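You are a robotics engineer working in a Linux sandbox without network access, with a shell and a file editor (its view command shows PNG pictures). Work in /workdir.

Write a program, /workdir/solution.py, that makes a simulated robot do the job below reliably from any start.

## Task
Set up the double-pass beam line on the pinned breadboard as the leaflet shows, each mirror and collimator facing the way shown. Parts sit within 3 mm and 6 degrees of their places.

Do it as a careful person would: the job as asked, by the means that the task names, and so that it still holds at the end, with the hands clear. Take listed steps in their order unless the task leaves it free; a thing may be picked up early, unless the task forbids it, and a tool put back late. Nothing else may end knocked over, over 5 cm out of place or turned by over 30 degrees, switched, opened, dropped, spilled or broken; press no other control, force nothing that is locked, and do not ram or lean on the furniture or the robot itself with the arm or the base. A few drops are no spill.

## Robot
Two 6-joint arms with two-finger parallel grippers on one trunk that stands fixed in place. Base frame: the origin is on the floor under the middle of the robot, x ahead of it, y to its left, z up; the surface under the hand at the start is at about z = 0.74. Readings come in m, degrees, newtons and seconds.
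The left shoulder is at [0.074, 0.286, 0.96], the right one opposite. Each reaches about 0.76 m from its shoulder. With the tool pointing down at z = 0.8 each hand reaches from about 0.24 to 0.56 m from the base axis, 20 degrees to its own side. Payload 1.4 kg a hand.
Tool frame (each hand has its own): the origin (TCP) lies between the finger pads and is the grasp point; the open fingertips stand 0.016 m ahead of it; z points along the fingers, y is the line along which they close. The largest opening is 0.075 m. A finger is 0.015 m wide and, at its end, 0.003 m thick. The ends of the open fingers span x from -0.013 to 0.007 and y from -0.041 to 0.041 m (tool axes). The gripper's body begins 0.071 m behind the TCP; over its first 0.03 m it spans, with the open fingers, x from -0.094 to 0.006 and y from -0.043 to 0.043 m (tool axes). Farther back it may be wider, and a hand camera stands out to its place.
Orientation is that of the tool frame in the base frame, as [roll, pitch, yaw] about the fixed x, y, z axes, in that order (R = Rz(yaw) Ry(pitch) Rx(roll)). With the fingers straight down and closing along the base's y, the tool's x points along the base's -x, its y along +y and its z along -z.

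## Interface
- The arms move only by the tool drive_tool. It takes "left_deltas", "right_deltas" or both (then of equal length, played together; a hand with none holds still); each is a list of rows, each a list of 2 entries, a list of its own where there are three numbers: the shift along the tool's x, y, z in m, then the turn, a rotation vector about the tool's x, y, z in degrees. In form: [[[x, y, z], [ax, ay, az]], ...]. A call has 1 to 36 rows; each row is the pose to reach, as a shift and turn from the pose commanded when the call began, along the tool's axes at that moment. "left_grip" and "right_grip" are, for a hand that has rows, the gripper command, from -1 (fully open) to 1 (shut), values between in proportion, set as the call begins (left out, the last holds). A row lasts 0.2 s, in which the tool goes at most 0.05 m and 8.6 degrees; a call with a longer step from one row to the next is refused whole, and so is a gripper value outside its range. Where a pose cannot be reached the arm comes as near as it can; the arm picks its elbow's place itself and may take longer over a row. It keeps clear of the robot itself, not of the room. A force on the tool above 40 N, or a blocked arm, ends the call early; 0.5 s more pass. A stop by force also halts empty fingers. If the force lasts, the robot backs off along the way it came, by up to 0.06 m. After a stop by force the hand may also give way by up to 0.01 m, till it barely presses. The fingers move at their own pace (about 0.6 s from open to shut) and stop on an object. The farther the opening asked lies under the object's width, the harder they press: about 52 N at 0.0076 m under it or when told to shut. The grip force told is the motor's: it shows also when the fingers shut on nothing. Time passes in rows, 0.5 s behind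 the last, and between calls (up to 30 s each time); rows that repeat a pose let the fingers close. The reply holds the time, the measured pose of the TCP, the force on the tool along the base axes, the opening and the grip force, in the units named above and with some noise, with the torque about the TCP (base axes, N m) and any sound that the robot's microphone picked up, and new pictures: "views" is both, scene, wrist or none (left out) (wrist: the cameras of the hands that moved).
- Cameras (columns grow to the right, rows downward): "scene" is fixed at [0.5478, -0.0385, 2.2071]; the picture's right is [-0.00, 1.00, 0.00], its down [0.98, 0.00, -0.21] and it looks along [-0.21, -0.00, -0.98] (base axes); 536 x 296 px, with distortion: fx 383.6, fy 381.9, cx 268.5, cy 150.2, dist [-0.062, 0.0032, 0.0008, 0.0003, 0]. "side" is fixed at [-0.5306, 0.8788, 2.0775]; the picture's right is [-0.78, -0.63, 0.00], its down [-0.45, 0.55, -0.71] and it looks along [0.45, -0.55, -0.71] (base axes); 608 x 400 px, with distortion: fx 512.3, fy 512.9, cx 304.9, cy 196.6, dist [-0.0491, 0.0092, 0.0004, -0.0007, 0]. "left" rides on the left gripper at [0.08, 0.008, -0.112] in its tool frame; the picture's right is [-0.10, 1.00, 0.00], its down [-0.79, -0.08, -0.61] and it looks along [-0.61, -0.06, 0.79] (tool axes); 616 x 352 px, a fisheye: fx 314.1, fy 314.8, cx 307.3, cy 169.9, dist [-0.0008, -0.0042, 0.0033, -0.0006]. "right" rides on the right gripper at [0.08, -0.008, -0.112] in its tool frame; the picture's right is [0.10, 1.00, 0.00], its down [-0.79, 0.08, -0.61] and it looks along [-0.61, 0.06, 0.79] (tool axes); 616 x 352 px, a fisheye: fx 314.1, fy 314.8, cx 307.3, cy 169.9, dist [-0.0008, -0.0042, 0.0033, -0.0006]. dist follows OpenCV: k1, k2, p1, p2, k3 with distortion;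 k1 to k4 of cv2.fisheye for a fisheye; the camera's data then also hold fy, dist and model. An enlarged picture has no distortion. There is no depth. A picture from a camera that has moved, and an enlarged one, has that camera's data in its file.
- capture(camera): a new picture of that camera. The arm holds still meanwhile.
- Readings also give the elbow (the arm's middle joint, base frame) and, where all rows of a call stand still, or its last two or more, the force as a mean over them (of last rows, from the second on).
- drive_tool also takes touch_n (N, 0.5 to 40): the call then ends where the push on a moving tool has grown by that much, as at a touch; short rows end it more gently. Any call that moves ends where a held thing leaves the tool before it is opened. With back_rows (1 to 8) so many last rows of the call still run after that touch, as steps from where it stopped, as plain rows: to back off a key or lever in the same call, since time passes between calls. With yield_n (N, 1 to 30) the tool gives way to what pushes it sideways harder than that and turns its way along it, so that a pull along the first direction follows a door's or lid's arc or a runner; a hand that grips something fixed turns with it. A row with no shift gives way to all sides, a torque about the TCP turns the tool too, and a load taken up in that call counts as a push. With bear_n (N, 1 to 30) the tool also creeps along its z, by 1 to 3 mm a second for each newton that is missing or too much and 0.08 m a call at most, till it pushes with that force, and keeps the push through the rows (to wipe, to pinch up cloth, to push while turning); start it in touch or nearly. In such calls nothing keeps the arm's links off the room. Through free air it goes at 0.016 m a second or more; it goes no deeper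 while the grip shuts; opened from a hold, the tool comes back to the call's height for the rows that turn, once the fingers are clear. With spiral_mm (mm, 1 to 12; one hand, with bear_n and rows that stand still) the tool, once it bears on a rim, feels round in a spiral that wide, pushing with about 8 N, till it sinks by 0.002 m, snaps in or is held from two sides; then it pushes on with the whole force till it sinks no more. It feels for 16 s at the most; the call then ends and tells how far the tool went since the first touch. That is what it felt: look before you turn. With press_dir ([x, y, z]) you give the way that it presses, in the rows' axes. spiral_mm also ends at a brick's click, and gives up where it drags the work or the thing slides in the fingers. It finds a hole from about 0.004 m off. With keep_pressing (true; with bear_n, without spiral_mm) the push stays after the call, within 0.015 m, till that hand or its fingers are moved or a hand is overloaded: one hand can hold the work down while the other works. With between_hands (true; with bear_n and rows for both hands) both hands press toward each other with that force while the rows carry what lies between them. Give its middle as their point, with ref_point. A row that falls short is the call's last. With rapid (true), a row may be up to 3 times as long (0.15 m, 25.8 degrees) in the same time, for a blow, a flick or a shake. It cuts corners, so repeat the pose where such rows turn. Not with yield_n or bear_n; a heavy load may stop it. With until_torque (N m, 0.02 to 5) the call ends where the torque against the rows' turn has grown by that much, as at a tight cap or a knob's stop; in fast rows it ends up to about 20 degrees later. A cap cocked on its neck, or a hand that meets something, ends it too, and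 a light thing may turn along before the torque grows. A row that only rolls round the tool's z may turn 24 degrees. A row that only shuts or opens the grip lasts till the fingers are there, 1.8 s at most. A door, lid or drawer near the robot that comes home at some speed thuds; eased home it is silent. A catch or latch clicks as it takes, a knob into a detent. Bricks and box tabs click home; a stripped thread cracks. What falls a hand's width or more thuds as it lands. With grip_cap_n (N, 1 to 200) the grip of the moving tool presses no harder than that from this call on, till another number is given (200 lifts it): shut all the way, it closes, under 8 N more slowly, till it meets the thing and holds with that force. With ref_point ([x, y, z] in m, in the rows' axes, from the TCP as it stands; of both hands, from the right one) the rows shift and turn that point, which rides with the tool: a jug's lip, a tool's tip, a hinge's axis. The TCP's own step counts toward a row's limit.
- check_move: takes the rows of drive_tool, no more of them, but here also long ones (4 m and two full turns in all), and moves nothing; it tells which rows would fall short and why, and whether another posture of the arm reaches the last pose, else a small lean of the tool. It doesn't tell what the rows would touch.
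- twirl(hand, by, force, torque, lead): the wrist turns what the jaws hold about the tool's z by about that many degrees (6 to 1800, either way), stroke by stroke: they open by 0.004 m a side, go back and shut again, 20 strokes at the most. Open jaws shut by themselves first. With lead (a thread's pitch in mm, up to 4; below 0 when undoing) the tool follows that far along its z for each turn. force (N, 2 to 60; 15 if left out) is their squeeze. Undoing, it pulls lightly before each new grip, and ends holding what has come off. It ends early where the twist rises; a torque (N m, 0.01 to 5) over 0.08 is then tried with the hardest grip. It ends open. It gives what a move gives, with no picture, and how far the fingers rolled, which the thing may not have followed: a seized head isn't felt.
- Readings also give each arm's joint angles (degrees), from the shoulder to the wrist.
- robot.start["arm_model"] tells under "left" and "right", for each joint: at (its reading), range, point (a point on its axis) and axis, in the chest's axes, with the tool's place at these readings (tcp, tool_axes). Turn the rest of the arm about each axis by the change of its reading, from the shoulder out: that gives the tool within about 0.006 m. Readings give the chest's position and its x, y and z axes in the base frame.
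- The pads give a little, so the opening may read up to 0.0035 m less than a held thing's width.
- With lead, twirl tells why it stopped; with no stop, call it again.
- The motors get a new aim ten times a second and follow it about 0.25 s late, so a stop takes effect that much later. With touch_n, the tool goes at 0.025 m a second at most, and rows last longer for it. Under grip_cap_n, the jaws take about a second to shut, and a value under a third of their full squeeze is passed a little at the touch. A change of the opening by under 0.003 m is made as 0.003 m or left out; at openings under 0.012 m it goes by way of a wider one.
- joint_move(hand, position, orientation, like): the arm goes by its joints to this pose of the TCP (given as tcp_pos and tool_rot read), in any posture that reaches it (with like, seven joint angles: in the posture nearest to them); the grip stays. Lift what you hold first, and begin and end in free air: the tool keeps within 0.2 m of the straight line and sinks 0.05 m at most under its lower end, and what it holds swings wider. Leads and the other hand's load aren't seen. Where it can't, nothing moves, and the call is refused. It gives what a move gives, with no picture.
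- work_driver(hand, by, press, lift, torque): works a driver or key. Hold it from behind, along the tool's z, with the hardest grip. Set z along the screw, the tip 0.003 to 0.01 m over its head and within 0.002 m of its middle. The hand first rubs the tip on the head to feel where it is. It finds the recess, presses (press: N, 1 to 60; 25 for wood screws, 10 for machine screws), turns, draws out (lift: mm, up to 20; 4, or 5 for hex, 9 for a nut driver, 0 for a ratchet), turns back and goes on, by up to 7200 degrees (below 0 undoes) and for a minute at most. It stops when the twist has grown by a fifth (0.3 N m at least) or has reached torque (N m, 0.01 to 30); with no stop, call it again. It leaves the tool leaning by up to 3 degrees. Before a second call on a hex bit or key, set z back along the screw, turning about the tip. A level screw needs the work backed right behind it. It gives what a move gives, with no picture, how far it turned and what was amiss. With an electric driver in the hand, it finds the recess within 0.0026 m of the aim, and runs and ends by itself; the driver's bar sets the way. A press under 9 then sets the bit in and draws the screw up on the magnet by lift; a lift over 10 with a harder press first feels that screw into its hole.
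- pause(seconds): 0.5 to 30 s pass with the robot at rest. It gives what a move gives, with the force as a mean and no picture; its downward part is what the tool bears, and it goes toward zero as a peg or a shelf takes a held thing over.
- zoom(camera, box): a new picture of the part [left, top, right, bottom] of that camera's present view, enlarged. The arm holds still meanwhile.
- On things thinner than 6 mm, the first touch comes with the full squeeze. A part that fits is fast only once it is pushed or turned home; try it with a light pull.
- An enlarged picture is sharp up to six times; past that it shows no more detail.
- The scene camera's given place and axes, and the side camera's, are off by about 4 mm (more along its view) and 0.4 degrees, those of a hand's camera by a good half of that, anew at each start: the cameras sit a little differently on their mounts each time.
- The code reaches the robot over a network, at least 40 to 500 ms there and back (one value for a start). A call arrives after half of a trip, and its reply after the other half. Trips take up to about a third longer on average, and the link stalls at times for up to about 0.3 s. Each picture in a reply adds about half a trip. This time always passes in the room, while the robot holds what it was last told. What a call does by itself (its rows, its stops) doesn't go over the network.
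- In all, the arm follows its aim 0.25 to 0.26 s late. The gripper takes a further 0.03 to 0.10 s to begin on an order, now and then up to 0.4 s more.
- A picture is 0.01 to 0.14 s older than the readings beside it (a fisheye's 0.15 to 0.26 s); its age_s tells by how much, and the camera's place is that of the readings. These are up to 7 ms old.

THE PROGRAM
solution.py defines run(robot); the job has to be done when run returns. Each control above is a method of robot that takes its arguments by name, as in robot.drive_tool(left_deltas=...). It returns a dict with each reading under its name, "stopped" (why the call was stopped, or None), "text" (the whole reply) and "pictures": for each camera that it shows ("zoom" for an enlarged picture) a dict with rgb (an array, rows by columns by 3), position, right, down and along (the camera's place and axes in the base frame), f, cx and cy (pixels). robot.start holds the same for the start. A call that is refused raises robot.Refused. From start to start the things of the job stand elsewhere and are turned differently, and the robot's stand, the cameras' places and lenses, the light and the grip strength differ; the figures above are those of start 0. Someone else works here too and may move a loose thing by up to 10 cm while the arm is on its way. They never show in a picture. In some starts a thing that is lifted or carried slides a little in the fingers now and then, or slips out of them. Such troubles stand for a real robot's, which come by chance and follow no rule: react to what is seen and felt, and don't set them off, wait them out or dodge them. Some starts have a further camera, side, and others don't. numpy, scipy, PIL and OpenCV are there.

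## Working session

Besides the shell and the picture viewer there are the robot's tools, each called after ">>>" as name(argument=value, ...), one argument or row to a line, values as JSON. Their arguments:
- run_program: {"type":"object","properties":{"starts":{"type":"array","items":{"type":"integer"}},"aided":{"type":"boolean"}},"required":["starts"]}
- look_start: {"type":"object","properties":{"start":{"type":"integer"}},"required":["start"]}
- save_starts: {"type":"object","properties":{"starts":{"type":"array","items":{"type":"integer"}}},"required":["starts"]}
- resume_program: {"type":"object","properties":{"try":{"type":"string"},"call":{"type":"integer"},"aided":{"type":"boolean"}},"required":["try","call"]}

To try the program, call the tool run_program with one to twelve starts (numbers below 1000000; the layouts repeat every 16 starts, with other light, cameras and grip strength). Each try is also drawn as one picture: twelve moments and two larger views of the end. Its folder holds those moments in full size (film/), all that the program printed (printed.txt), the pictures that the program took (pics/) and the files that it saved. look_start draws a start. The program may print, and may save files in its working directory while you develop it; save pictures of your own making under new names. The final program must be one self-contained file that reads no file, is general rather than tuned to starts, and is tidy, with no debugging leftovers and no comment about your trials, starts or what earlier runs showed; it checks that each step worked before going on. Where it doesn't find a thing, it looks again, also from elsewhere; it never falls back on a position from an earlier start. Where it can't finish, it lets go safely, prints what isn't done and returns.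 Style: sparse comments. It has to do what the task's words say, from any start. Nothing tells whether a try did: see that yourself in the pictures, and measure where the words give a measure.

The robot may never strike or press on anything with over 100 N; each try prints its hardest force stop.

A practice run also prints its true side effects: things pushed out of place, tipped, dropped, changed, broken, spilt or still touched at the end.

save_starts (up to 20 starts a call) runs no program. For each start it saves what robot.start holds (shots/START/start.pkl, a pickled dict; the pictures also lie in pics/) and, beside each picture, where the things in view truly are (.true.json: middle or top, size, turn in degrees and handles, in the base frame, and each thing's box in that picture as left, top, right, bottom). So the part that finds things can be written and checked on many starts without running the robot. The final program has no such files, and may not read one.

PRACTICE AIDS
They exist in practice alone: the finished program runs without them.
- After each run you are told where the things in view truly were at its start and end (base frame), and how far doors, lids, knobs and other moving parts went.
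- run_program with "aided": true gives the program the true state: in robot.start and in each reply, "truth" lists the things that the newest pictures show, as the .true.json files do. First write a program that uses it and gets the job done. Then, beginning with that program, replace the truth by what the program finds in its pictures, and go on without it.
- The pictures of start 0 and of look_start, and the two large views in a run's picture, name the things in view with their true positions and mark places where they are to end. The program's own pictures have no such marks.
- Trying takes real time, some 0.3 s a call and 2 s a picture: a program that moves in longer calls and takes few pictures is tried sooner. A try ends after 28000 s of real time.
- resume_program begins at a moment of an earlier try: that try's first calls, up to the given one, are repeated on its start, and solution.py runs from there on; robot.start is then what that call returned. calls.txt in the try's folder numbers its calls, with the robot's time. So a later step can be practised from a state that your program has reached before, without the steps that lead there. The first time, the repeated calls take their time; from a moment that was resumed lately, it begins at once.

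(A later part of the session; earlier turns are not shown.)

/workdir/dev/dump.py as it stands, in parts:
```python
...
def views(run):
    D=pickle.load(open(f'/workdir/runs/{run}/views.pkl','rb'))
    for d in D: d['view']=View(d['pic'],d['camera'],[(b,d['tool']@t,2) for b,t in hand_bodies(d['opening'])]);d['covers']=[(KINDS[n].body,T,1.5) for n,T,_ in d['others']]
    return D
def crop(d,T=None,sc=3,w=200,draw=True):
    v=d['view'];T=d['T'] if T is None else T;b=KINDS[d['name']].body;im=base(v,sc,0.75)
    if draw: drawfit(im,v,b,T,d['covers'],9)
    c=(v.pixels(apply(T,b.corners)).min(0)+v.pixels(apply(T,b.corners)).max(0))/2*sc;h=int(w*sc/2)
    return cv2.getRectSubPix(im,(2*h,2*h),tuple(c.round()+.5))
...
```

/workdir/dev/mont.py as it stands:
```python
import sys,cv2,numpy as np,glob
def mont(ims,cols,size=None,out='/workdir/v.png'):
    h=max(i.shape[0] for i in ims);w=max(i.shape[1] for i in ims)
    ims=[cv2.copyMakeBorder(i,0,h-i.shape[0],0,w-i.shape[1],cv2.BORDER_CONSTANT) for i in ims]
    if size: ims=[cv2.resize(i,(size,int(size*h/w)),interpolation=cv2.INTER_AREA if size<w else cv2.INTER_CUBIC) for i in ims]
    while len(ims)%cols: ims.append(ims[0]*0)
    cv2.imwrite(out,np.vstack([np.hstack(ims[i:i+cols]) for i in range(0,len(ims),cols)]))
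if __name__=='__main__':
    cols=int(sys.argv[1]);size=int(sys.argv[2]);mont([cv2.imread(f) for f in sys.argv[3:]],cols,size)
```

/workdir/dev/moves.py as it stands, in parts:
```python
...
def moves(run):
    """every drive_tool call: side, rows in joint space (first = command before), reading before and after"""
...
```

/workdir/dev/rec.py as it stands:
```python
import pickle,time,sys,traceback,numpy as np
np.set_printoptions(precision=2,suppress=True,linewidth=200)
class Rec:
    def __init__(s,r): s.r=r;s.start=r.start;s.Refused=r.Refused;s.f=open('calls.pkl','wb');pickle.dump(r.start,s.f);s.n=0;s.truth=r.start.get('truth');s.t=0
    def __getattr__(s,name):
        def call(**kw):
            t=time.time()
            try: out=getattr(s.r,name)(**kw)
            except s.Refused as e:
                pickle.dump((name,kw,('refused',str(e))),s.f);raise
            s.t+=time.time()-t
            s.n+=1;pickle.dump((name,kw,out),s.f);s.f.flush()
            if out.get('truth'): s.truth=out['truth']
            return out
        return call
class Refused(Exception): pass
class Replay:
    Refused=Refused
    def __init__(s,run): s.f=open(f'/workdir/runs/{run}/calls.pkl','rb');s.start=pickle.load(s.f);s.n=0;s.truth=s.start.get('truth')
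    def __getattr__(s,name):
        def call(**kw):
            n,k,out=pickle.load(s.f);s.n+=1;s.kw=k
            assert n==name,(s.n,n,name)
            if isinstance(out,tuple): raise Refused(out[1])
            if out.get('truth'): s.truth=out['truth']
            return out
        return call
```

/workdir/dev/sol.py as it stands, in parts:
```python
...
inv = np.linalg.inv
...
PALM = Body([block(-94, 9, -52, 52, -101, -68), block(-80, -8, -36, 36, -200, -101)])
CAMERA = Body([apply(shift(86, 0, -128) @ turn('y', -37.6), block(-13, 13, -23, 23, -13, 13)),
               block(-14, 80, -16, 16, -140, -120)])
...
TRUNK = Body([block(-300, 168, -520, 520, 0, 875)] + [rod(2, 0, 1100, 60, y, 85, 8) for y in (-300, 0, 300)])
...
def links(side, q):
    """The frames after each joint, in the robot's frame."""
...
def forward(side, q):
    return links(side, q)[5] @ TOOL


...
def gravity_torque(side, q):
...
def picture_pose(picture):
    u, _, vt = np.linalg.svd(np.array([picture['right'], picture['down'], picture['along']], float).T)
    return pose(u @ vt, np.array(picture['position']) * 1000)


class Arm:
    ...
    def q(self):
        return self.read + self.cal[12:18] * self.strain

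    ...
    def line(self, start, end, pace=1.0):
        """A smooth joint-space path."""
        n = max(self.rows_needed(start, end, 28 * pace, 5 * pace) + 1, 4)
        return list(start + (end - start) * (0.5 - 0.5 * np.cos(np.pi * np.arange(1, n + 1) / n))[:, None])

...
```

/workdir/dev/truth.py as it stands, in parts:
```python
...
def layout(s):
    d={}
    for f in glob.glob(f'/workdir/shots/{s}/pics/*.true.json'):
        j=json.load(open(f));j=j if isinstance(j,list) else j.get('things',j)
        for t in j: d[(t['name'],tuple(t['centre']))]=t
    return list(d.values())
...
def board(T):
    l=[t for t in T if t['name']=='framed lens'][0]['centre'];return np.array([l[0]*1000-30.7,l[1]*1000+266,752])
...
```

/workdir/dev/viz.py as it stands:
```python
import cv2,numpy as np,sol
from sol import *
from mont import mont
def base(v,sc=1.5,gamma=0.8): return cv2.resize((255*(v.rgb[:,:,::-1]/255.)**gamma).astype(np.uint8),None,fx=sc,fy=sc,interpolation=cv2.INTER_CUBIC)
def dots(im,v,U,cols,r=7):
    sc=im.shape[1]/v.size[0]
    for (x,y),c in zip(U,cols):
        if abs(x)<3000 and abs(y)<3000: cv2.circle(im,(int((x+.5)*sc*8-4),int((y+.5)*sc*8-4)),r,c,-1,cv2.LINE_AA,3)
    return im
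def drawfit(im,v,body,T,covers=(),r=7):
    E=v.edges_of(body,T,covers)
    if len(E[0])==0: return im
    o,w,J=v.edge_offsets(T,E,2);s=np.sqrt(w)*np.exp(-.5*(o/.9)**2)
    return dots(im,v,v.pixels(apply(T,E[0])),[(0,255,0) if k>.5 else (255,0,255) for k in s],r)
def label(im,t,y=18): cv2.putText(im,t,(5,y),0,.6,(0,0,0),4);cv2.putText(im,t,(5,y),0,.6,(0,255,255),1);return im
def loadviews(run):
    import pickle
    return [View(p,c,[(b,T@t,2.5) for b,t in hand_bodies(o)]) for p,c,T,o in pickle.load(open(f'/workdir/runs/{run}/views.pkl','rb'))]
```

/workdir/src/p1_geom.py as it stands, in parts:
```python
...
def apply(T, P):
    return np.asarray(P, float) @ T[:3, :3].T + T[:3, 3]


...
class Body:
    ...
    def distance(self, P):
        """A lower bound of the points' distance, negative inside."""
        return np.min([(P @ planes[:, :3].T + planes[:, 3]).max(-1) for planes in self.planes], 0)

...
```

```bash
cd /workdir; awk '/CARRY folding/{f=1} f' runs/020_start35/log.txt | cut -c1-150 | head -42; grep -B14 -A6 "end mirror is not seen" runs/020_start35/log.txt | head -30 | cut -c1-150
```

```text
== CARRY folding >9 r c0.6 tilt10/10 w28 room40/32
[554 1137s]  sight folding mirror 0.65 [-0.6   0.05  0.04 -0.17 -0.37 -0.02] z -12.1
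[556 1140s]  reach mm [-1.12  0.1  -0.84] give 0.016
[557 1141s]  sight folding mirror 0.68 [ 0.12 -0.12  0.28  0.05 -0.03  0.07] z -11.9
[557 1141s]  home_in True 0 nudges [-0.25 -0.29 -0.36]
[558 1142s]  reach mm [-2.95  0.47  9.5 ] give 0.014
[568 1157s]  home_in False 10 nudges [ 2.16 -2.21 -0.83]
[568 1157s] !! perform: the fingers did not get round the folding mirror
[569 1160s] 
== CARRY holder>10 l c0.8 tilt25/25 w34 room50/23
[573 1166s]  sight holder 0.62 [ 1.52  1.75 -0.47  0.12 -0.42 -0.19] z -12.6
[575 1170s]  reach mm [ 0.33 -0.69  0.47] give -0.018
[576 1171s]  sight holder 0.66 [ 1.33 -1.9  -0.1   0.03  0.1   0.14] z -12.7
[577 1172s]  home_in True 1 nudges [ 0.16 -0.13  0.04]
[578 1174s]  reach mm [ 0.82 -0.35  0.45] give -0.012
[578 1174s]  home_in True 0 nudges [0.06 0.17 0.03]
[579 1175s]  grip 0 -> 33.5
[583 1189s]  load 0.66 [-0.1, 0.2, -0.4, -0.4, -0.1, 0.2]  free 0.65 [-0.1, 0.2, -0.4, -0.4, -0.4, 0.3]
[585 1194s]  reach mm [ 1.6  -0.2   0.55] give -0.003
[586 1195s]  load 0.65 [-0.2, 0.2, -0.3, -0.3, -0.1, 0.4]  free 0.65 [-0.2, 0.2, -0.2, -0.3, -0.4, 0.4]
[586 1195s]  board ('0.83 n93', [0.32, -0.49, -0.08, -0.05, -0.04, 0.02], [0.06, 0.23, 0.32, 0.15, 0.16, 0.08])
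[586 1195s]  off goal [ 1.39  2.7  14.1   0.34 -0.63  0.19] corr [-0.12  0.32  0.13]
[589 1203s]  home_in True 3 nudges [ 0.01 -0.1  -0.18]
[590 1204s]  load 0.63 [-0.1, 0.1, -0.2, -0.3, -0.1, 0.3]  free 0.63 [-0.2, 0.1, -0.2, -0.3, -0.4, 0.4]
[590 1204s]  board ('0.84 n93', [-0.12, -0.81, 0.32, -0.09, -0.03, 0.03], [0.06, 0.21, 0.28, 0.14, 0.16, 0.08])
[590 1204s]  off goal [ 0.52  1.73 12.72  0.12 -0.56  0.26] corr [ 0.08  0.62 -0.23]
[591 1207s]  home_in True 1 nudges [-0.05 -0.11  0.11]
[592 1208s]  load 0.62 [-0.1, 0.0, -0.3, -0.3, -0.1, 0.4]  free 0.63 [-0.1, 0.0, -0.3, -0.3, -0.4, 0.5]
[592 1208s]  board ('0.85 n85', [-0.17, -0.06, 0.78, 0.02, 0.01, 0.0], [0.09, 0.19, 0.29, 0.16, 0.18, 0.1])
[592 1208s]  off goal [ 1.85  0.61 12.45 -0.17 -0.9   0.09] corr [ 0.13  0.04 -0.62]
[594 1213s]  load 0.66 [-0.0, 0.1, -0.4, -0.3, -0.1, 0.4]  free 0.66 [-0.0, 0.1, -0.5, -0.2, -0.3, 0.4]
[594 1213s]  board None
[594 1213s]  off goal [-0.19  0.67  2.   -0.75 -0.25  0.22] corr [0. 0. 0.]
[594 1213s]  PRESS True
[595 1215s]  grip 46 -> 46.5
[598 1220s]  board ('0.86 n141', [-0.08, -0.37, 0.26, -0.07, 0.0, 0.05], [0.05, 0.21, 0.3, 0.15, 0.16, 0.04])
[598 1220s]  sight holder 0.61 [-0.65 -0.02  0.03 -0.04 -0.01 -0.38] z 0.0
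[598 1220s]  JUDGE holder 10 10 True
[598 1220s] 
== CARRY folding >9 r c0.8 tilt5/5 w28 room62/42
[603 1231s]  sight folding mirror 0.63 [ 0.27  0.15 -0.66 -0.09  0.03 -0.09] z -12.5
[605 1234s]  reach mm [ 5.02  0.29 -3.03] give 0.008
[388 751s]  sight end mirror 0.65 [-0.88  0.12  0.08  0.01  0.15 -0.14] z -13.1
[388 751s]  home_in True 0 nudges [-0.26 -0.02  0.26]
[389 753s]  reach mm [2.6  3.8  8.73] give 0.032
[394 762s]  home_in True 5 nudges [-0.17 -0.1  -0.25]
[395 763s]  grip 0 -> 27.2
[399 779s]  load 0.60 [-0.5, -0.3, -0.4, 0.5, -0.1, -0.0]  free 0.58 [-0.5, -0.3, -0.7, 0.5, -0.8, 0.0]
[401 787s]  reach mm [-0.75  0.97 -1.63] give 0.025
[402 788s]  load 0.60 [-0.5, -0.2, -0.6, 0.1, -0.0, 0.0]  free 0.53 [-0.6, -0.2, -0.6, 0.1, -0.3, 0.1]
[402 788s]  board None
[402 788s]  off goal [-1.56  2.25 12.08  1.06  0.13  0.53] corr [-0.  0. -0.]
[406 800s]  home_in True 4 nudges [-0.01  0.17  0.21]
[407 801s]  load 0.60 [-0.6, -0.2, -0.6, -0.0, -0.0, 0.0]  free 0.54 [-0.8, -0.2, -0.6, -0.3, -0.8, 0.1]
[407 801s]  board None
[407 801s]  off goal [-1.28  3.56 13.15  1.42  0.07  0.58] corr [-0.  0. -0.]
[409 809s] !! sight_goal: the end mirror is not seen in the fingers
[409 809s] !! press: the end mirror is not seen in the fingers
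[409 809s] !! perform: the end mirror is not seen in the fingers
[413 827s]  load 0.65 [-0.3, -0.2, -0.8, -0.2, 0.0, -0.1]  free 0.65 [-0.3, -0.2, -0.8, -0.3, 0.1, -0.1]
[415 834s]  reach mm [ 0.11 -1.73  3.41] give 0.022
[416 835s]  grip 40 -> 40.1
[417 837s] 
== CARRY end mirr>8 r c0.6 tilt10/10 w28 room49/36
[420 840s]  sight end mirror 0.69 [-0.46 -3.77 -0.63 -0.03 -0.1   0.45] z -12.6
```

```bash
cd /workdir/dev; export OMP_NUM_THREADS=1; cat moves.py | head -40; cat > t23.py <<'EOF'
from dump import *
D=views('020_start35');ims=[]
for n in (388,399,407,554,557,603):
    d=[d for d in D if d['n']==n][0];ims.append(label(crop(d,sc=1.6,w=330),f"{n} {d['what']}"))
mont(ims,3,528)
EOF
python3 t23.py; awk '/CARRY folding/{f=1} f' ../runs/020_start35/log.txt | grep "CARRY fold\|reach\|home_in F" | cut -c1-100 | sed -n 1,40p
```

```text
from rec import *
from sol import *
def moves(run):
    """every drive_tool call: side, rows in joint space (first = command before), reading before and after"""
    import os
    c=f'/workdir/runs/{run}/moves.pkl'
    if os.path.exists(c): return pickle.load(open(c,'rb'))
    f=open(f'/workdir/runs/{run}/calls.pkl','rb');last=pickle.load(f);cmd={};out=[];n=0
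    def rd(r,h): return backward(1 if h=='left' else -1,pose(Rotation.from_euler('xyz',r[h+'_tool_rot'],degrees=True).as_matrix(),np.array(r[h+'_tcp_pos'])*1000))[0]
    while 1:
        try: name,kw,r=pickle.load(f)
        except EOFError: break
        if isinstance(r,tuple): continue
        n+=1
        if name=='joint_move': cmd[kw['hand']]=pose(Rotation.from_euler('xyz',kw['orientation'],degrees=True).as_matrix(),np.array(kw['position'])*1000)
        if name=='drive_tool':
            h='left' if 'left_deltas' in kw else 'right';s=1 if h=='left' else -1
            Ts=np.array([cmd[h]]+[cmd[h]@twist(np.r_[np.array(a)*1000,b]) for a,b in kw[h+'_deltas']]);cmd[h]=Ts[-1]
            out.append(dict(n=n,side=s,rows=backward(s,Ts)[0],q0=rd(last,h),q1=rd(r,h),a0=np.delete(last[h+'_joint angles'],2),a1=np.delete(r[h+'_joint angles'],2),t0=last['clock'],t1=r['clock'],bad=bool(r['stopped']) or 'out of reach' in r['text'],text=r['text'][:300],F=r[h+'_contact_force'],w=r[h+'_width']))
        if 'left_tcp_pos' in r: last=r
    pickle.dump(out,open(c,'wb'));return out
if __name__=='__main__':
  for run in sys.argv[1:]:
    M=moves(run)
    for s in(1,-1):
        X=[m for m in M if m['side']==s and np.ptp(m['rows'][:,2])<.02 and abs(m['q1'][1]-m['q0'][1])>3 and not m['bad']]
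        for sg in(1,-1):
            Y=[m for m in X if (m['q1'][1]-m['q0'][1])*sg>0]
            e=np.array([m['rows'][0,2]-m['q0'][2] for m in Y]);d=np.array([m['q1']-m['q0'] for m in Y]);tq=np.array([gravity_torque(s,m['q1'])[2]-gravity_torque(s,m['q0'])[2] for m in Y])
            A=np.c_[e,np.ones(len(e))];c=np.linalg.lstsq(A,d[:,2],rcond=None)[0]
            print(run,s,'down' if sg>0 else 'up',len(Y),'dj2 %.1f'%d[:,1].mean(),'dj3 %.2f+-%.2f'%(d[:,2].mean(),d[:,2].std()),'e %.2f+-%.2f'%(e.mean(),e.std()),'fit',c,'res %.2f'%(d[:,2]-A@c).std(),'dj1 %.2f+-%.2f dj6 %.2f+-%.2f'%(d[:,0].mean(),d[:,0].std(),d[:,5].mean(),d[:,5].std()))
    print([m['text'][:200] for m in M if m['bad']])
== CARRY folding >9 r c0.6 tilt10/10 w28 room40/32
[556 1140s]  reach mm [-1.12  0.1  -0.84] give 0.016
[558 1142s]  reach mm [-2.95  0.47  9.5 ] give 0.014
[568 1157s]  home_in False 10 nudges [ 2.16 -2.21 -0.83]
[575 1170s]  reach mm [ 0.33 -0.69  0.47] give -0.018
[578 1174s]  reach mm [ 0.82 -0.35  0.45] give -0.012
[585 1194s]  reach mm [ 1.6  -0.2   0.55] give -0.003
== CARRY folding >9 r c0.8 tilt5/5 w28 room62/42
[605 1234s]  reach mm [ 5.02  0.29 -3.03] give 0.008
[610 1241s]  reach mm [ 6.31 -0.76 30.39] give -0.024
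[610 1241s]  home_in False 0 nudges [ 7.19 -3.33  1.31]
== CARRY folding >9 r c1.5 tilt20/20 w28 room61/51
[616 1250s]  reach mm [ 9.32 -0.54 15.47] give -0.047
[627 1267s]  home_in False 10 nudges [ 2.79 -1.48  0.77]
== CARRY folding >9 r c3.1 tilt10/10 w28 room40/32
[633 1275s]  reach mm [-0.5  -3.62 -7.68] give -0.027
[641 1287s]  reach mm [-0.86 -5.51  6.94] give -0.013
[651 1304s]  home_in False 10 nudges [ 1.97 -0.93 -1.61]
== CARRY folding >9 r c3.3 tilt5/5 w28 room62/42
[657 1312s]  reach mm [ 3.95 -2.98 -2.73] give -0.007
[660 1316s]  reach mm [-2.08 -0.98 27.03] give -0.035
[660 1316s]  home_in False 0 nudges [ 6.22 -4.21 -0.59]
== CARRY folding >9 r c4.0 tilt20/20 w28 room60/51
[666 1329s]  reach mm [ 9.71 -6.96 14.71] give -0.054
[667 1330s]  home_in False 0 nudges [4.12 0.21 0.55]
== CARRY folding >9 r c5.6 tilt11/10 w28 room39/32
[673 1343s]  reach mm [ 0.83 -0.89 -7.38] give -0.035
[677 1349s]  reach mm [-1.5  -2.26  6.82] give -0.035
[687 1365s]  home_in False 10 nudges [ 2.06 -1.45 -0.85]
== CARRY folding >9 r c5.8 tilt5/5 w28 room62/42
[693 1376s]  reach mm [ 3.41 -0.65 -3.8 ] give -0.023
[696 1381s]  reach mm [-0.96 -1.18 26.84] give -0.046
[696 1381s]  home_in False 0 nudges [ 6.37 -3.91 -0.4 ]
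== CARRY folding >9 r c6.5 tilt20/20 w28 room61/51
[702 1393s]  reach mm [ 9.81 -7.37 14.95] give -0.062
[703 1395s]  home_in False 0 nudges [4.25 0.36 0.72]
== CARRY folding >9 r c8.1 tilt10/10 w28 room39/32
[709 1407s]  reach mm [ 1.91 -0.21 -7.77] give -0.041
[713 1413s]  reach mm [-1.02 -2.62  6.24] give -0.043
[723 1429s]  home_in False 10 nudges [ 1.96 -1.21 -0.86]
```

View /workdir/v.png

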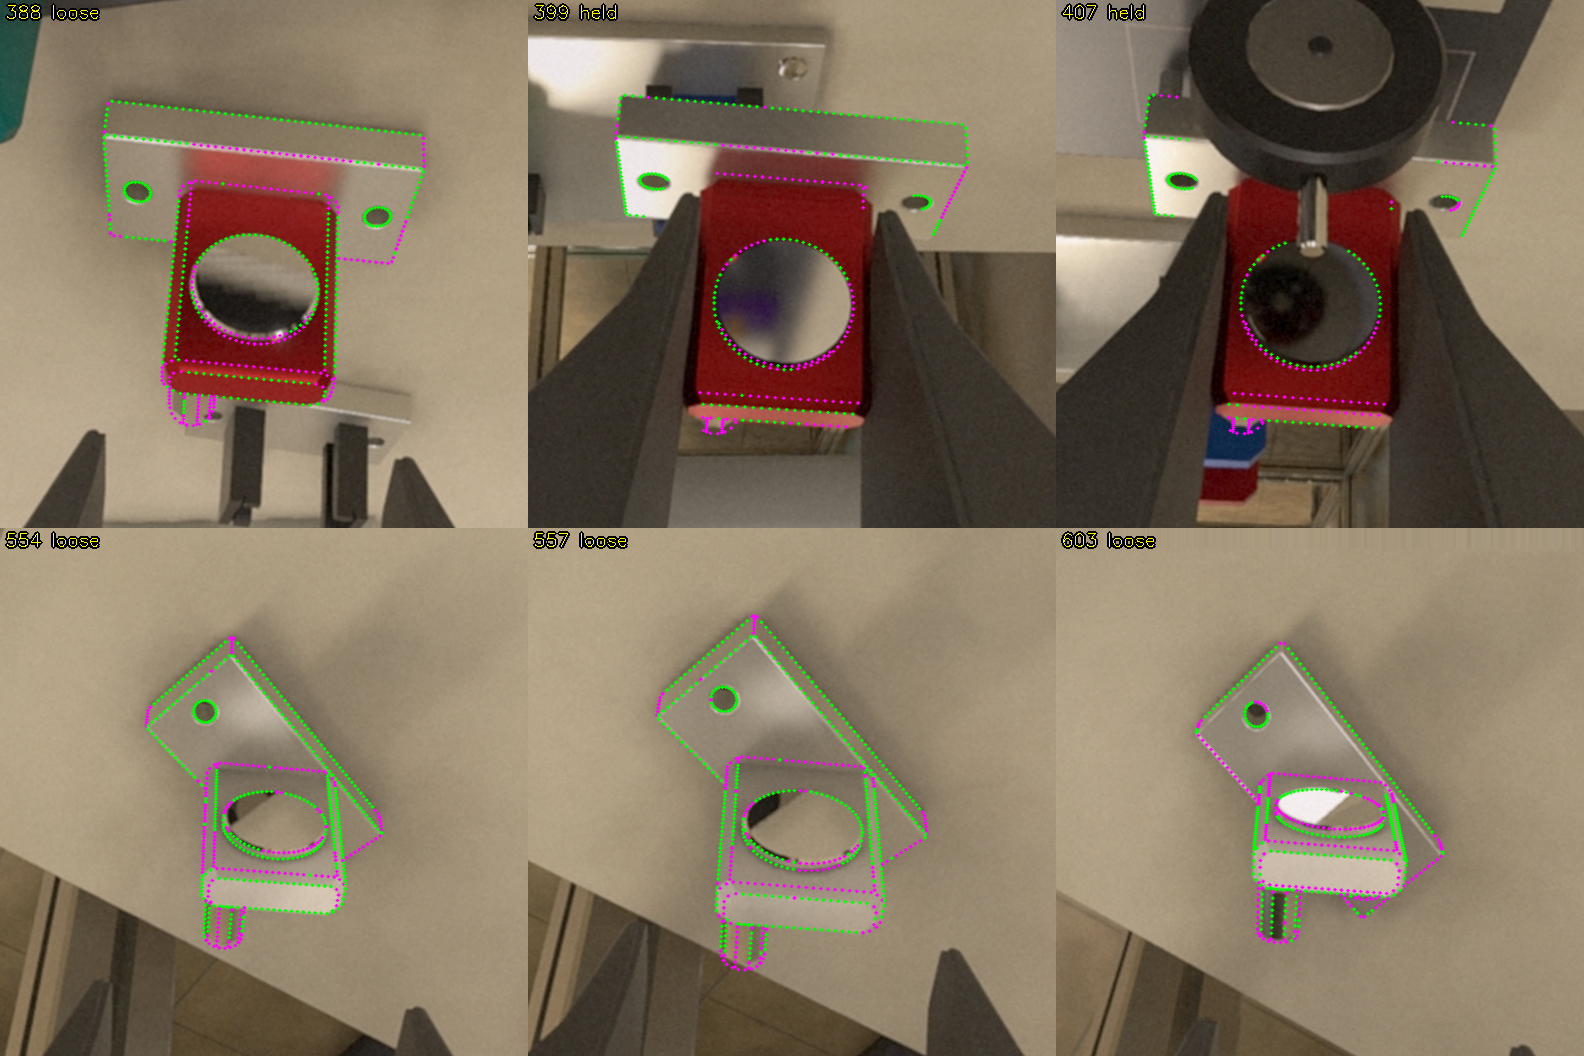

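```bash
cd /workdir/dev; export OMP_NUM_THREADS=1; cat > t24.py <<'EOF'
from moves import *
M={m['n']:m for m in moves('020_start35')}
G=pickle.load(open('../runs/020_start35/grips.pkl','rb'));cal=[g for g in G if g['arm']=='right'][-1]['cal'];print(cal[:12],cal[24:])
for n in (389,556,558,568,610,616,627,641,660,666):
    m=M[n];q=m['q1'];s=m['side'];true=q+cal[:6]+cal[6:12]*gravity_torque(s,q);T=forward(s,true);out=[]
    for name,b in(('cam',CAMERA),('palm',PALM)):
        P=apply(T,b.skin);d=TRUNK.distance(P);k=d.argmin();out+=[name,d[k].round(),P[k].round()]
    print(n,'q',q.round(),'cmd-q',(m['rows'][-1]-q).round(1),'F',m['F'],*out,'camera at',apply(T,(80,-8,-112)).round())
EOF
python3 t24.py; python3 mont.py 2 800 ../runs/020_start35/film/0[78]*.png ../shots/3/pics/000_side.png ../shots/3/pics/000_scene.png 2>&1 | tail -1; ls ../runs/020_start35/film ../shots/3/pics
```

```text
[-0.24  0.68  0.17  0.89 -0.41 -3.27  0.    0.03  0.11  0.37  0.68  0.37] [12.91  0.64  8.87  0.04 -1.18 -0.06]
389 q [ 44.  67.  46.  37.  74. -25.] cmd-q [-0.3  0.1  0.1  0.3  0.7 -0.6] F [4.0, 3.7, 0.9] cam 237.0 [405. -26. 834.] palm 234.0 [402.  75. 857.] camera at [443.  -5. 830.]
556 q [-35.   1. 143.  23.  96.  29.] cmd-q [-0.4 -0.6 -0.1 -0.1  0.6 -0.8] F [-0.1, 1.1, -0.9] cam 24.0 [ 161. -323.  917.] palm 18.0 [ 186. -427.  892.] camera at [ 188. -340.  905.]
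558 q [-35.   8. 143.  18.  96.  29.] cmd-q [-0.4  2.  -0.2 -2.7 -1.1 -0.8] F [-4.3, 6.9, 11.0] cam 5.0 [ 173. -341.  880.] palm 20.0 [ 188. -426.  885.] camera at [ 191. -341.  882.]
568 q [-34.   9. 143.  19.  98.  30.] cmd-q [-1.1  2.6  0.3 -3.6 -3.7 -1.7] F [-3.6, 11.5, 18.1] cam 7.0 [ 175. -340.  879.] palm 21.0 [ 189. -425.  884.] camera at [ 193. -341.  881.]
610 q [-39.  18. 127.  38.  89.  26.] cmd-q [-0.5  5.2  1.9 -7.4 -2.3 -2.2] F [-3.8, 8.0, 27.5] cam 48.0 [ 198. -369.  923.] palm 39.0 [ 207. -450.  875.] camera at [ 215. -370.  924.]
616 q [-41.  26. 114.  55.  83.  22.] cmd-q [ 0.3  2.4  1.6 -3.6 -0.8 -0.4] F [-1.4, 0.9, 12.9] cam 77.0 [ 245. -443.  952.] palm 49.0 [ 217. -463.  894.] camera at [ 229. -396.  959.]
627 q [-40.  28. 112.  57.  87.  23.] cmd-q [-1.   3.4  2.7 -2.7  2.3 -1.3] F [6.5, 0.5, 17.0] cam 78.0 [ 246. -436.  953.] palm 48.0 [ 216. -464.  896.] camera at [ 231. -395.  958.]
641 q [-34.   8. 144.  15.  98.  29.] cmd-q [-1.   2.2 -0.1 -1.6 -2.1 -0.9] F [-3.0, 9.1, 14.4] cam 3.0 [ 171. -337.  878.] palm 21.0 [ 189. -427.  881.] camera at [ 192. -343.  875.]
660 q [-38.  19. 127.  39.  92.  27.] cmd-q [-1.3  4.9  2.3 -8.2 -1.9 -3. ] F [1.0, 9.1, 28.9] cam 46.0 [ 212. -360.  921.] palm 36.0 [ 204. -449.  875.] camera at [ 214. -367.  922.]
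666 q [-41.  25. 114.  54.  85.  23.] cmd-q [-0.4  3.   1.7 -2.9  0.4 -0.6] F [0.5, 3.4, 14.4] cam 77.0 [ 245. -445.  952.] palm 48.0 [ 216. -468.  895.] camera at [ 228. -398.  957.]
../runs/020_start35/film:
00_0s.png
01_71s.png
02_120s.png
03_215s.png
04_335s.png
05_475s.png
06_744s.png
07_973s.png
08_1207s.png
09_1487s.png
10_1739s.png
11_2061s.png

../shots/3/pics:
000_left.json
000_left.png
000_left.true.json
000_right.json
000_right.png
000_right.true.json
000_scene.json
000_scene.png
000_scene.true.json
000_side.json
000_side.png
000_side.true.json
```

```bash
cd /workdir/dev; export OMP_NUM_THREADS=1; cat > t24.py <<'EOF'
from moves import *
import re
M={m['n']:m for m in moves('020_start35')}
f=open('../runs/020_start35/calls.pkl','rb');pickle.load(f);R=[None]
for k in range(700): R.append(pickle.load(f)[2])
for n in (389,558,568,610,616,627,641,660,666):
    m=M[n];q=m['q1'];s=m['side'];T=forward(s,q);r=R[n];F=np.array(r['right_contact_force']);tq=np.array(r['right_wrist_torque'])
    print(n,'tcp',T[:3,3].round(),'z',T[:3,2],'x',T[:3,0],'lever(tool)',(T[:3,:3].T@np.cross(F,tq)/(F@F)*1000).round(),'F(tool)',T[:3,:3].T@F, [L[:3,3].round().tolist() for L in links(s,q)[2:5]])
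print(R[610]['text'][:700])
EOF
python3 t24.py; python3 -c "
import cv2
a=cv2.imread('../shots/3/pics/000_scene.png');b=cv2.imread('../shots/3/pics/000_side.png');c=cv2.imread('../runs/020_start35/film/08_1207s.png')
from mont import mont
mont([cv2.resize(a[60:260,60:360],None,fx=2.7,fy=2.7,interpolation=cv2.INTER_CUBIC),cv2.resize(b,None,fx=1.33,fy=1.33),cv2.resize(c,(810,c.shape[0]*810//c.shape[1]))],2)"
```

```text
389 tcp [471. 129. 791.] z [ 0.15  0.52 -0.84] x [-0.26 -0.8  -0.54] lever(tool) [ -8.   3. -15.] F(tool) [-4.47 -2.71  1.78] [[251.0, -119.0, 1062.0], [431.0, 53.0, 1019.0], [457.0, 77.0, 954.0]]
558 tcp [ 254. -429.  789.] z [ 0.09 -0.19 -0.98] x [-0.43  0.88 -0.21] lever(tool) [-89. -33. -38.] F(tool) [  5.65  -0.86 -12.43] [[108.0, -333.0, 1221.0], [248.0, -429.0, 1034.0], [259.0, -436.0, 961.0]]
568 tcp [ 253. -430.  788.] z [ 0.06 -0.2  -0.98] x [-0.43  0.88 -0.21] lever(tool) [-102.  -45.  -42.] F(tool) [  7.88   1.18 -20.23] [[112.0, -335.0, 1221.0], [252.0, -428.0, 1032.0], [262.0, -435.0, 959.0]]
610 tcp [ 264. -433.  810.] z [-0.01  0.04 -1.  ] x [-0.42  0.91  0.04] lever(tool) [-75. -36. -28.] F(tool) [ 10.05   0.08 -27.09] [[138.0, -362.0, 1212.0], [287.0, -482.0, 1048.0], [285.0, -480.0, 974.0]]
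616 tcp [ 266. -431.  831.] z [-0.11  0.26 -0.96] x [-0.42  0.87  0.28] lever(tool) [-72. -31. -28.] F(tool) [  4.94  -0.73 -12.01] [[162.0, -389.0, 1197.0], [316.0, -524.0, 1050.0], [302.0, -512.0, 978.0]]
627 tcp [ 259. -433.  828.] z [-0.19  0.22 -0.96] x [-0.42  0.86  0.28] lever(tool) [-89. -11. -16.] F(tool) [  2.55   4.75 -17.39] [[169.0, -391.0, 1194.0], [326.0, -522.0, 1045.0], [309.0, -508.0, 974.0]]
641 tcp [ 257. -435.  787.] z [ 0.1  -0.24 -0.97] x [-0.43  0.86 -0.26] lever(tool) [-108.  -49.  -40.] F(tool) [  5.48   1.12 -16.37] [[108.0, -332.0, 1221.0], [246.0, -425.0, 1031.0], [259.0, -434.0, 959.0]]
660 tcp [ 256. -434.  806.] z [-0.08  0.01 -1.  ] x [-0.43  0.9   0.05] lever(tool) [-77. -43. -28.] F(tool) [  9.1    2.84 -28.78] [[142.0, -363.0, 1210.0], [292.0, -479.0, 1044.0], [288.0, -476.0, 970.0]]
666 tcp [ 265. -439.  830.] z [-0.11  0.22 -0.97] x [-0.42  0.88  0.24] lever(tool) [-64. -35. -35.] F(tool) [  6.26   1.82 -13.29] [[160.0, -388.0, 1198.0], [315.0, -524.0, 1053.0], [302.0, -513.0, 981.0]]
clock: 1306.6
left_tcp_pos: [0.1582, 0.5714, 1.0027]
left_tool_rot: [179.8, 0.9, -109.5]
left_contact_force: [-1.3, -0.5, 0.3]
left_wrist_torque: [-0.03, -0.07, -0.08]
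left_width: 0.0465
left_grasp_force: 0.1
left_joint angles: [-70.1, 12.7, 0.0, 85.2, 81.2, 90.2, 0.4]
left_elbow: [0.087, 0.3729, 1.2181]
right_tcp_pos: [0.2645, -0.4333, 0.8097]
right_tool_rot: [179.7, -2.5, 115.0]
right_contact_force: [-3.8, 8.0, 27.5]
right_wrist_torque: [-2.52, -0.06, -0.28]
right_width: 0.0449
right_grasp_force: 0.1
right_joint angles: [-38.7, 17.5, 0.0, 126.8, 37.8, 88.6, 26.3]
right_elbow: [0.1382, -0.3618, 1.2118]
right joints allow a turn about the tool's z of: [90.0, -150.0]
chest position: [-0.0004,
```

View /workdir/v.png

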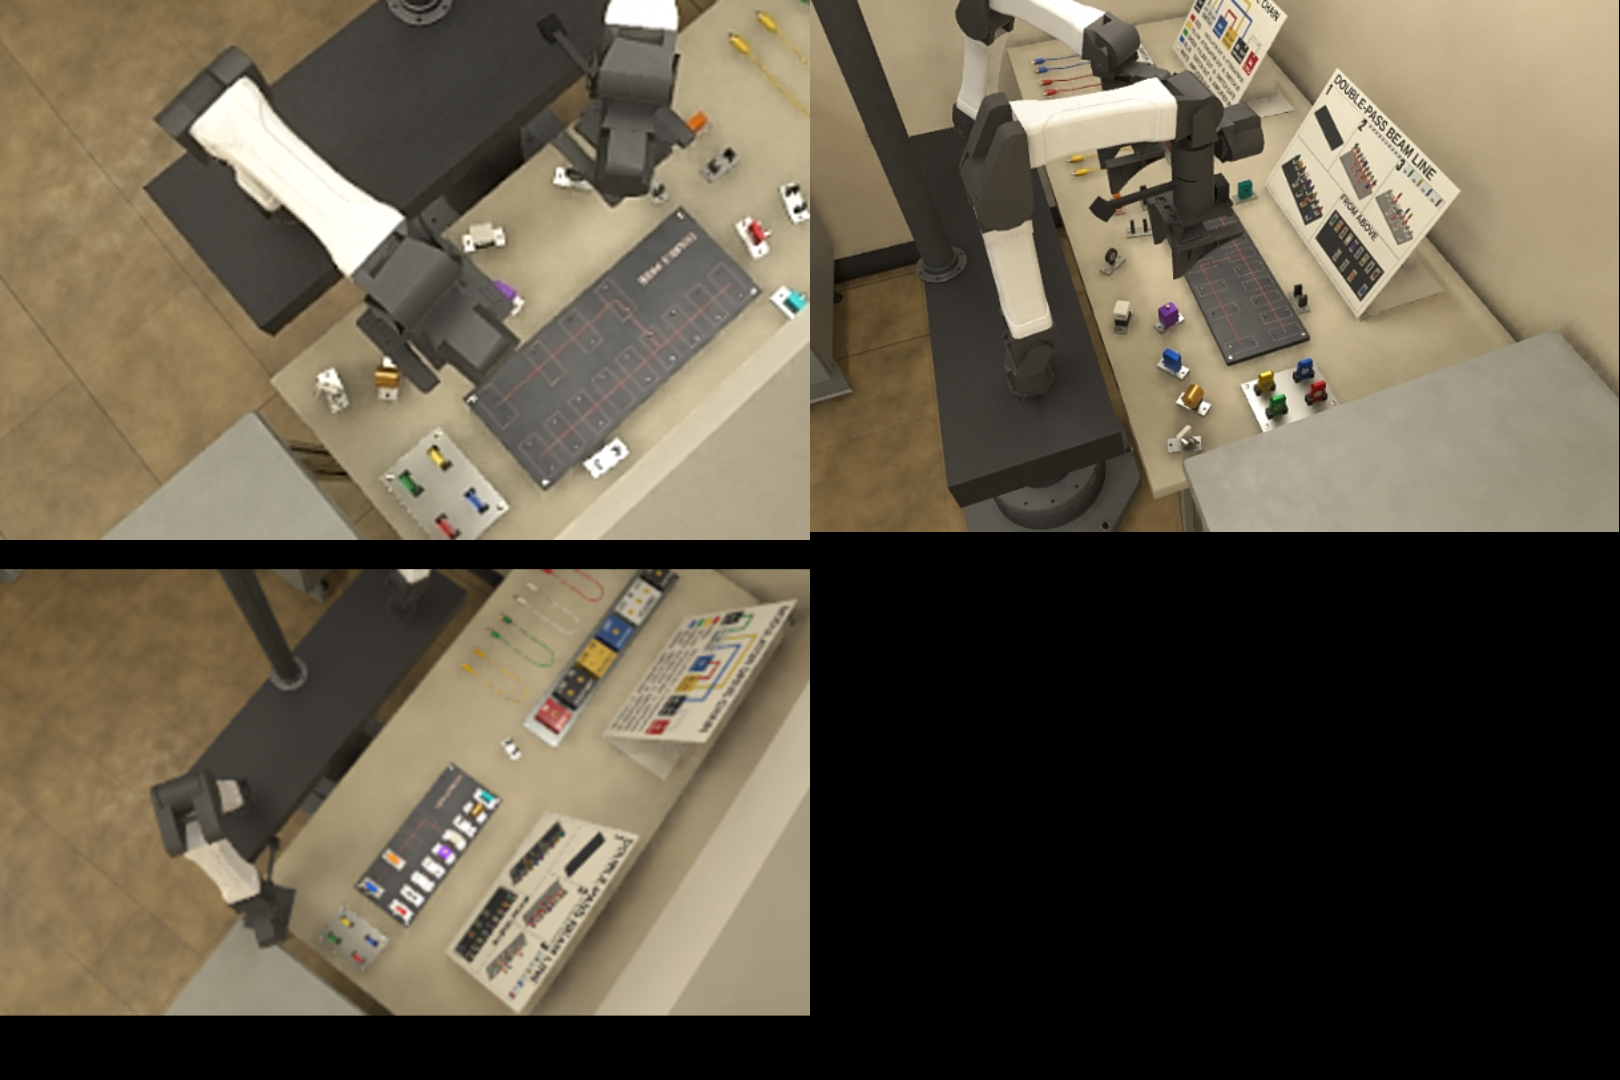

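```bash
cd /workdir/dev; export OMP_NUM_THREADS=1; cat truth.py | head -30; ls ../shots | tr '\n' ' '; cat > t25.py <<'EOF'
from viz import *
import pickle,truth
ims=[]
for s in range(16):
    st=pickle.load(open(f'../shots/{s}/start.pkl','rb'));b=truth.board(truth.layout(s));p=st['pictures']['scene'];C=picture_pose(p)
    y,x=np.meshgrid(np.arange(-750,750,3.),np.arange(-500,550,3.));P=np.stack([x+b[0],y+b[1],0*x+740],-1)
    c=apply(inv(C),P.reshape(-1,3));u=cv2.projectPoints(c,np.zeros(3),np.zeros(3),np.array([[p['f'],0,p['cx']],[0,p['fy'],p['cy']],[0,0,1]]),np.array(p['dist'],float))[0].reshape(*x.shape,2).astype(np.float32)
    im=cv2.remap(p['rgb'][:,:,::-1].copy(),u[...,0],u[...,1],cv2.INTER_CUBIC)
    for Y in(-390,385): cv2.line(im,(int((Y+750)/3),0),(int((Y+750)/3),400),(0,0,255),1)
    ims.append(label(im,f'{s} cam {(C[:2,3]-b[:2]).round().astype(int).tolist()} b{b[:2].round().astype(int).tolist()}'))
mont(ims,4,470)
EOF
python3 t25.py
```

```text
import pickle,json,glob,numpy as np
def layout(s):
    d={}
    for f in glob.glob(f'/workdir/shots/{s}/pics/*.true.json'):
        j=json.load(open(f));j=j if isinstance(j,list) else j.get('things',j)
        for t in j: d[(t['name'],tuple(t['centre']))]=t
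    return list(d.values())
OFF={'input collimator':-4,'output collimator':-4,'end mirror':2,'folding mirror':-4.5}
def board(T):
    l=[t for t in T if t['name']=='framed lens'][0]['centre'];return np.array([l[0]*1000-30.7,l[1]*1000+266,752])
def parts(T,b=None):
    b=board(T) if b is None else b;out=[]
    for t in T:
        a=np.radians(t['yaw']);c=np.array(t['centre'])*1000-b;o=OFF.get(t['name'],0)
        out.append((t['name'],c[0]-o*np.cos(a),c[1]-o*np.sin(a),t['yaw']))
    return out
if __name__=='__main__':
    import cv2
    im=np.full((700,1000,3),255,np.uint8);A=[];gaps=[]
    cv2.rectangle(im,(500-194,350-79),(500+194,350+79),(0,0,0))
    for s in range(16):
        T=layout(s);P=[p for p in parts(T) if 'plate' not in p[0] and 'lens' not in p[0]];print(s,len(P),board(T),end='; ')
        X=np.array([p[1:3] for p in P]);D=np.linalg.norm(X[:,None]-X,axis=2)+np.eye(len(X))*1e3;gaps.append(D.min())
        for n,x,y,a in P:
            A.append((x,y));cv2.polylines(im,[cv2.boxPoints(((500-y,350-x),(54,24),-a)).astype(int)],True,(200,100,0))
    A=np.array(A);print(A.min(0),A.max(0),np.round(gaps));cv2.imwrite('../v.png',im)
0 1 10 11 12 13 14 15 2 3 4 5 6 7 8 9 
```

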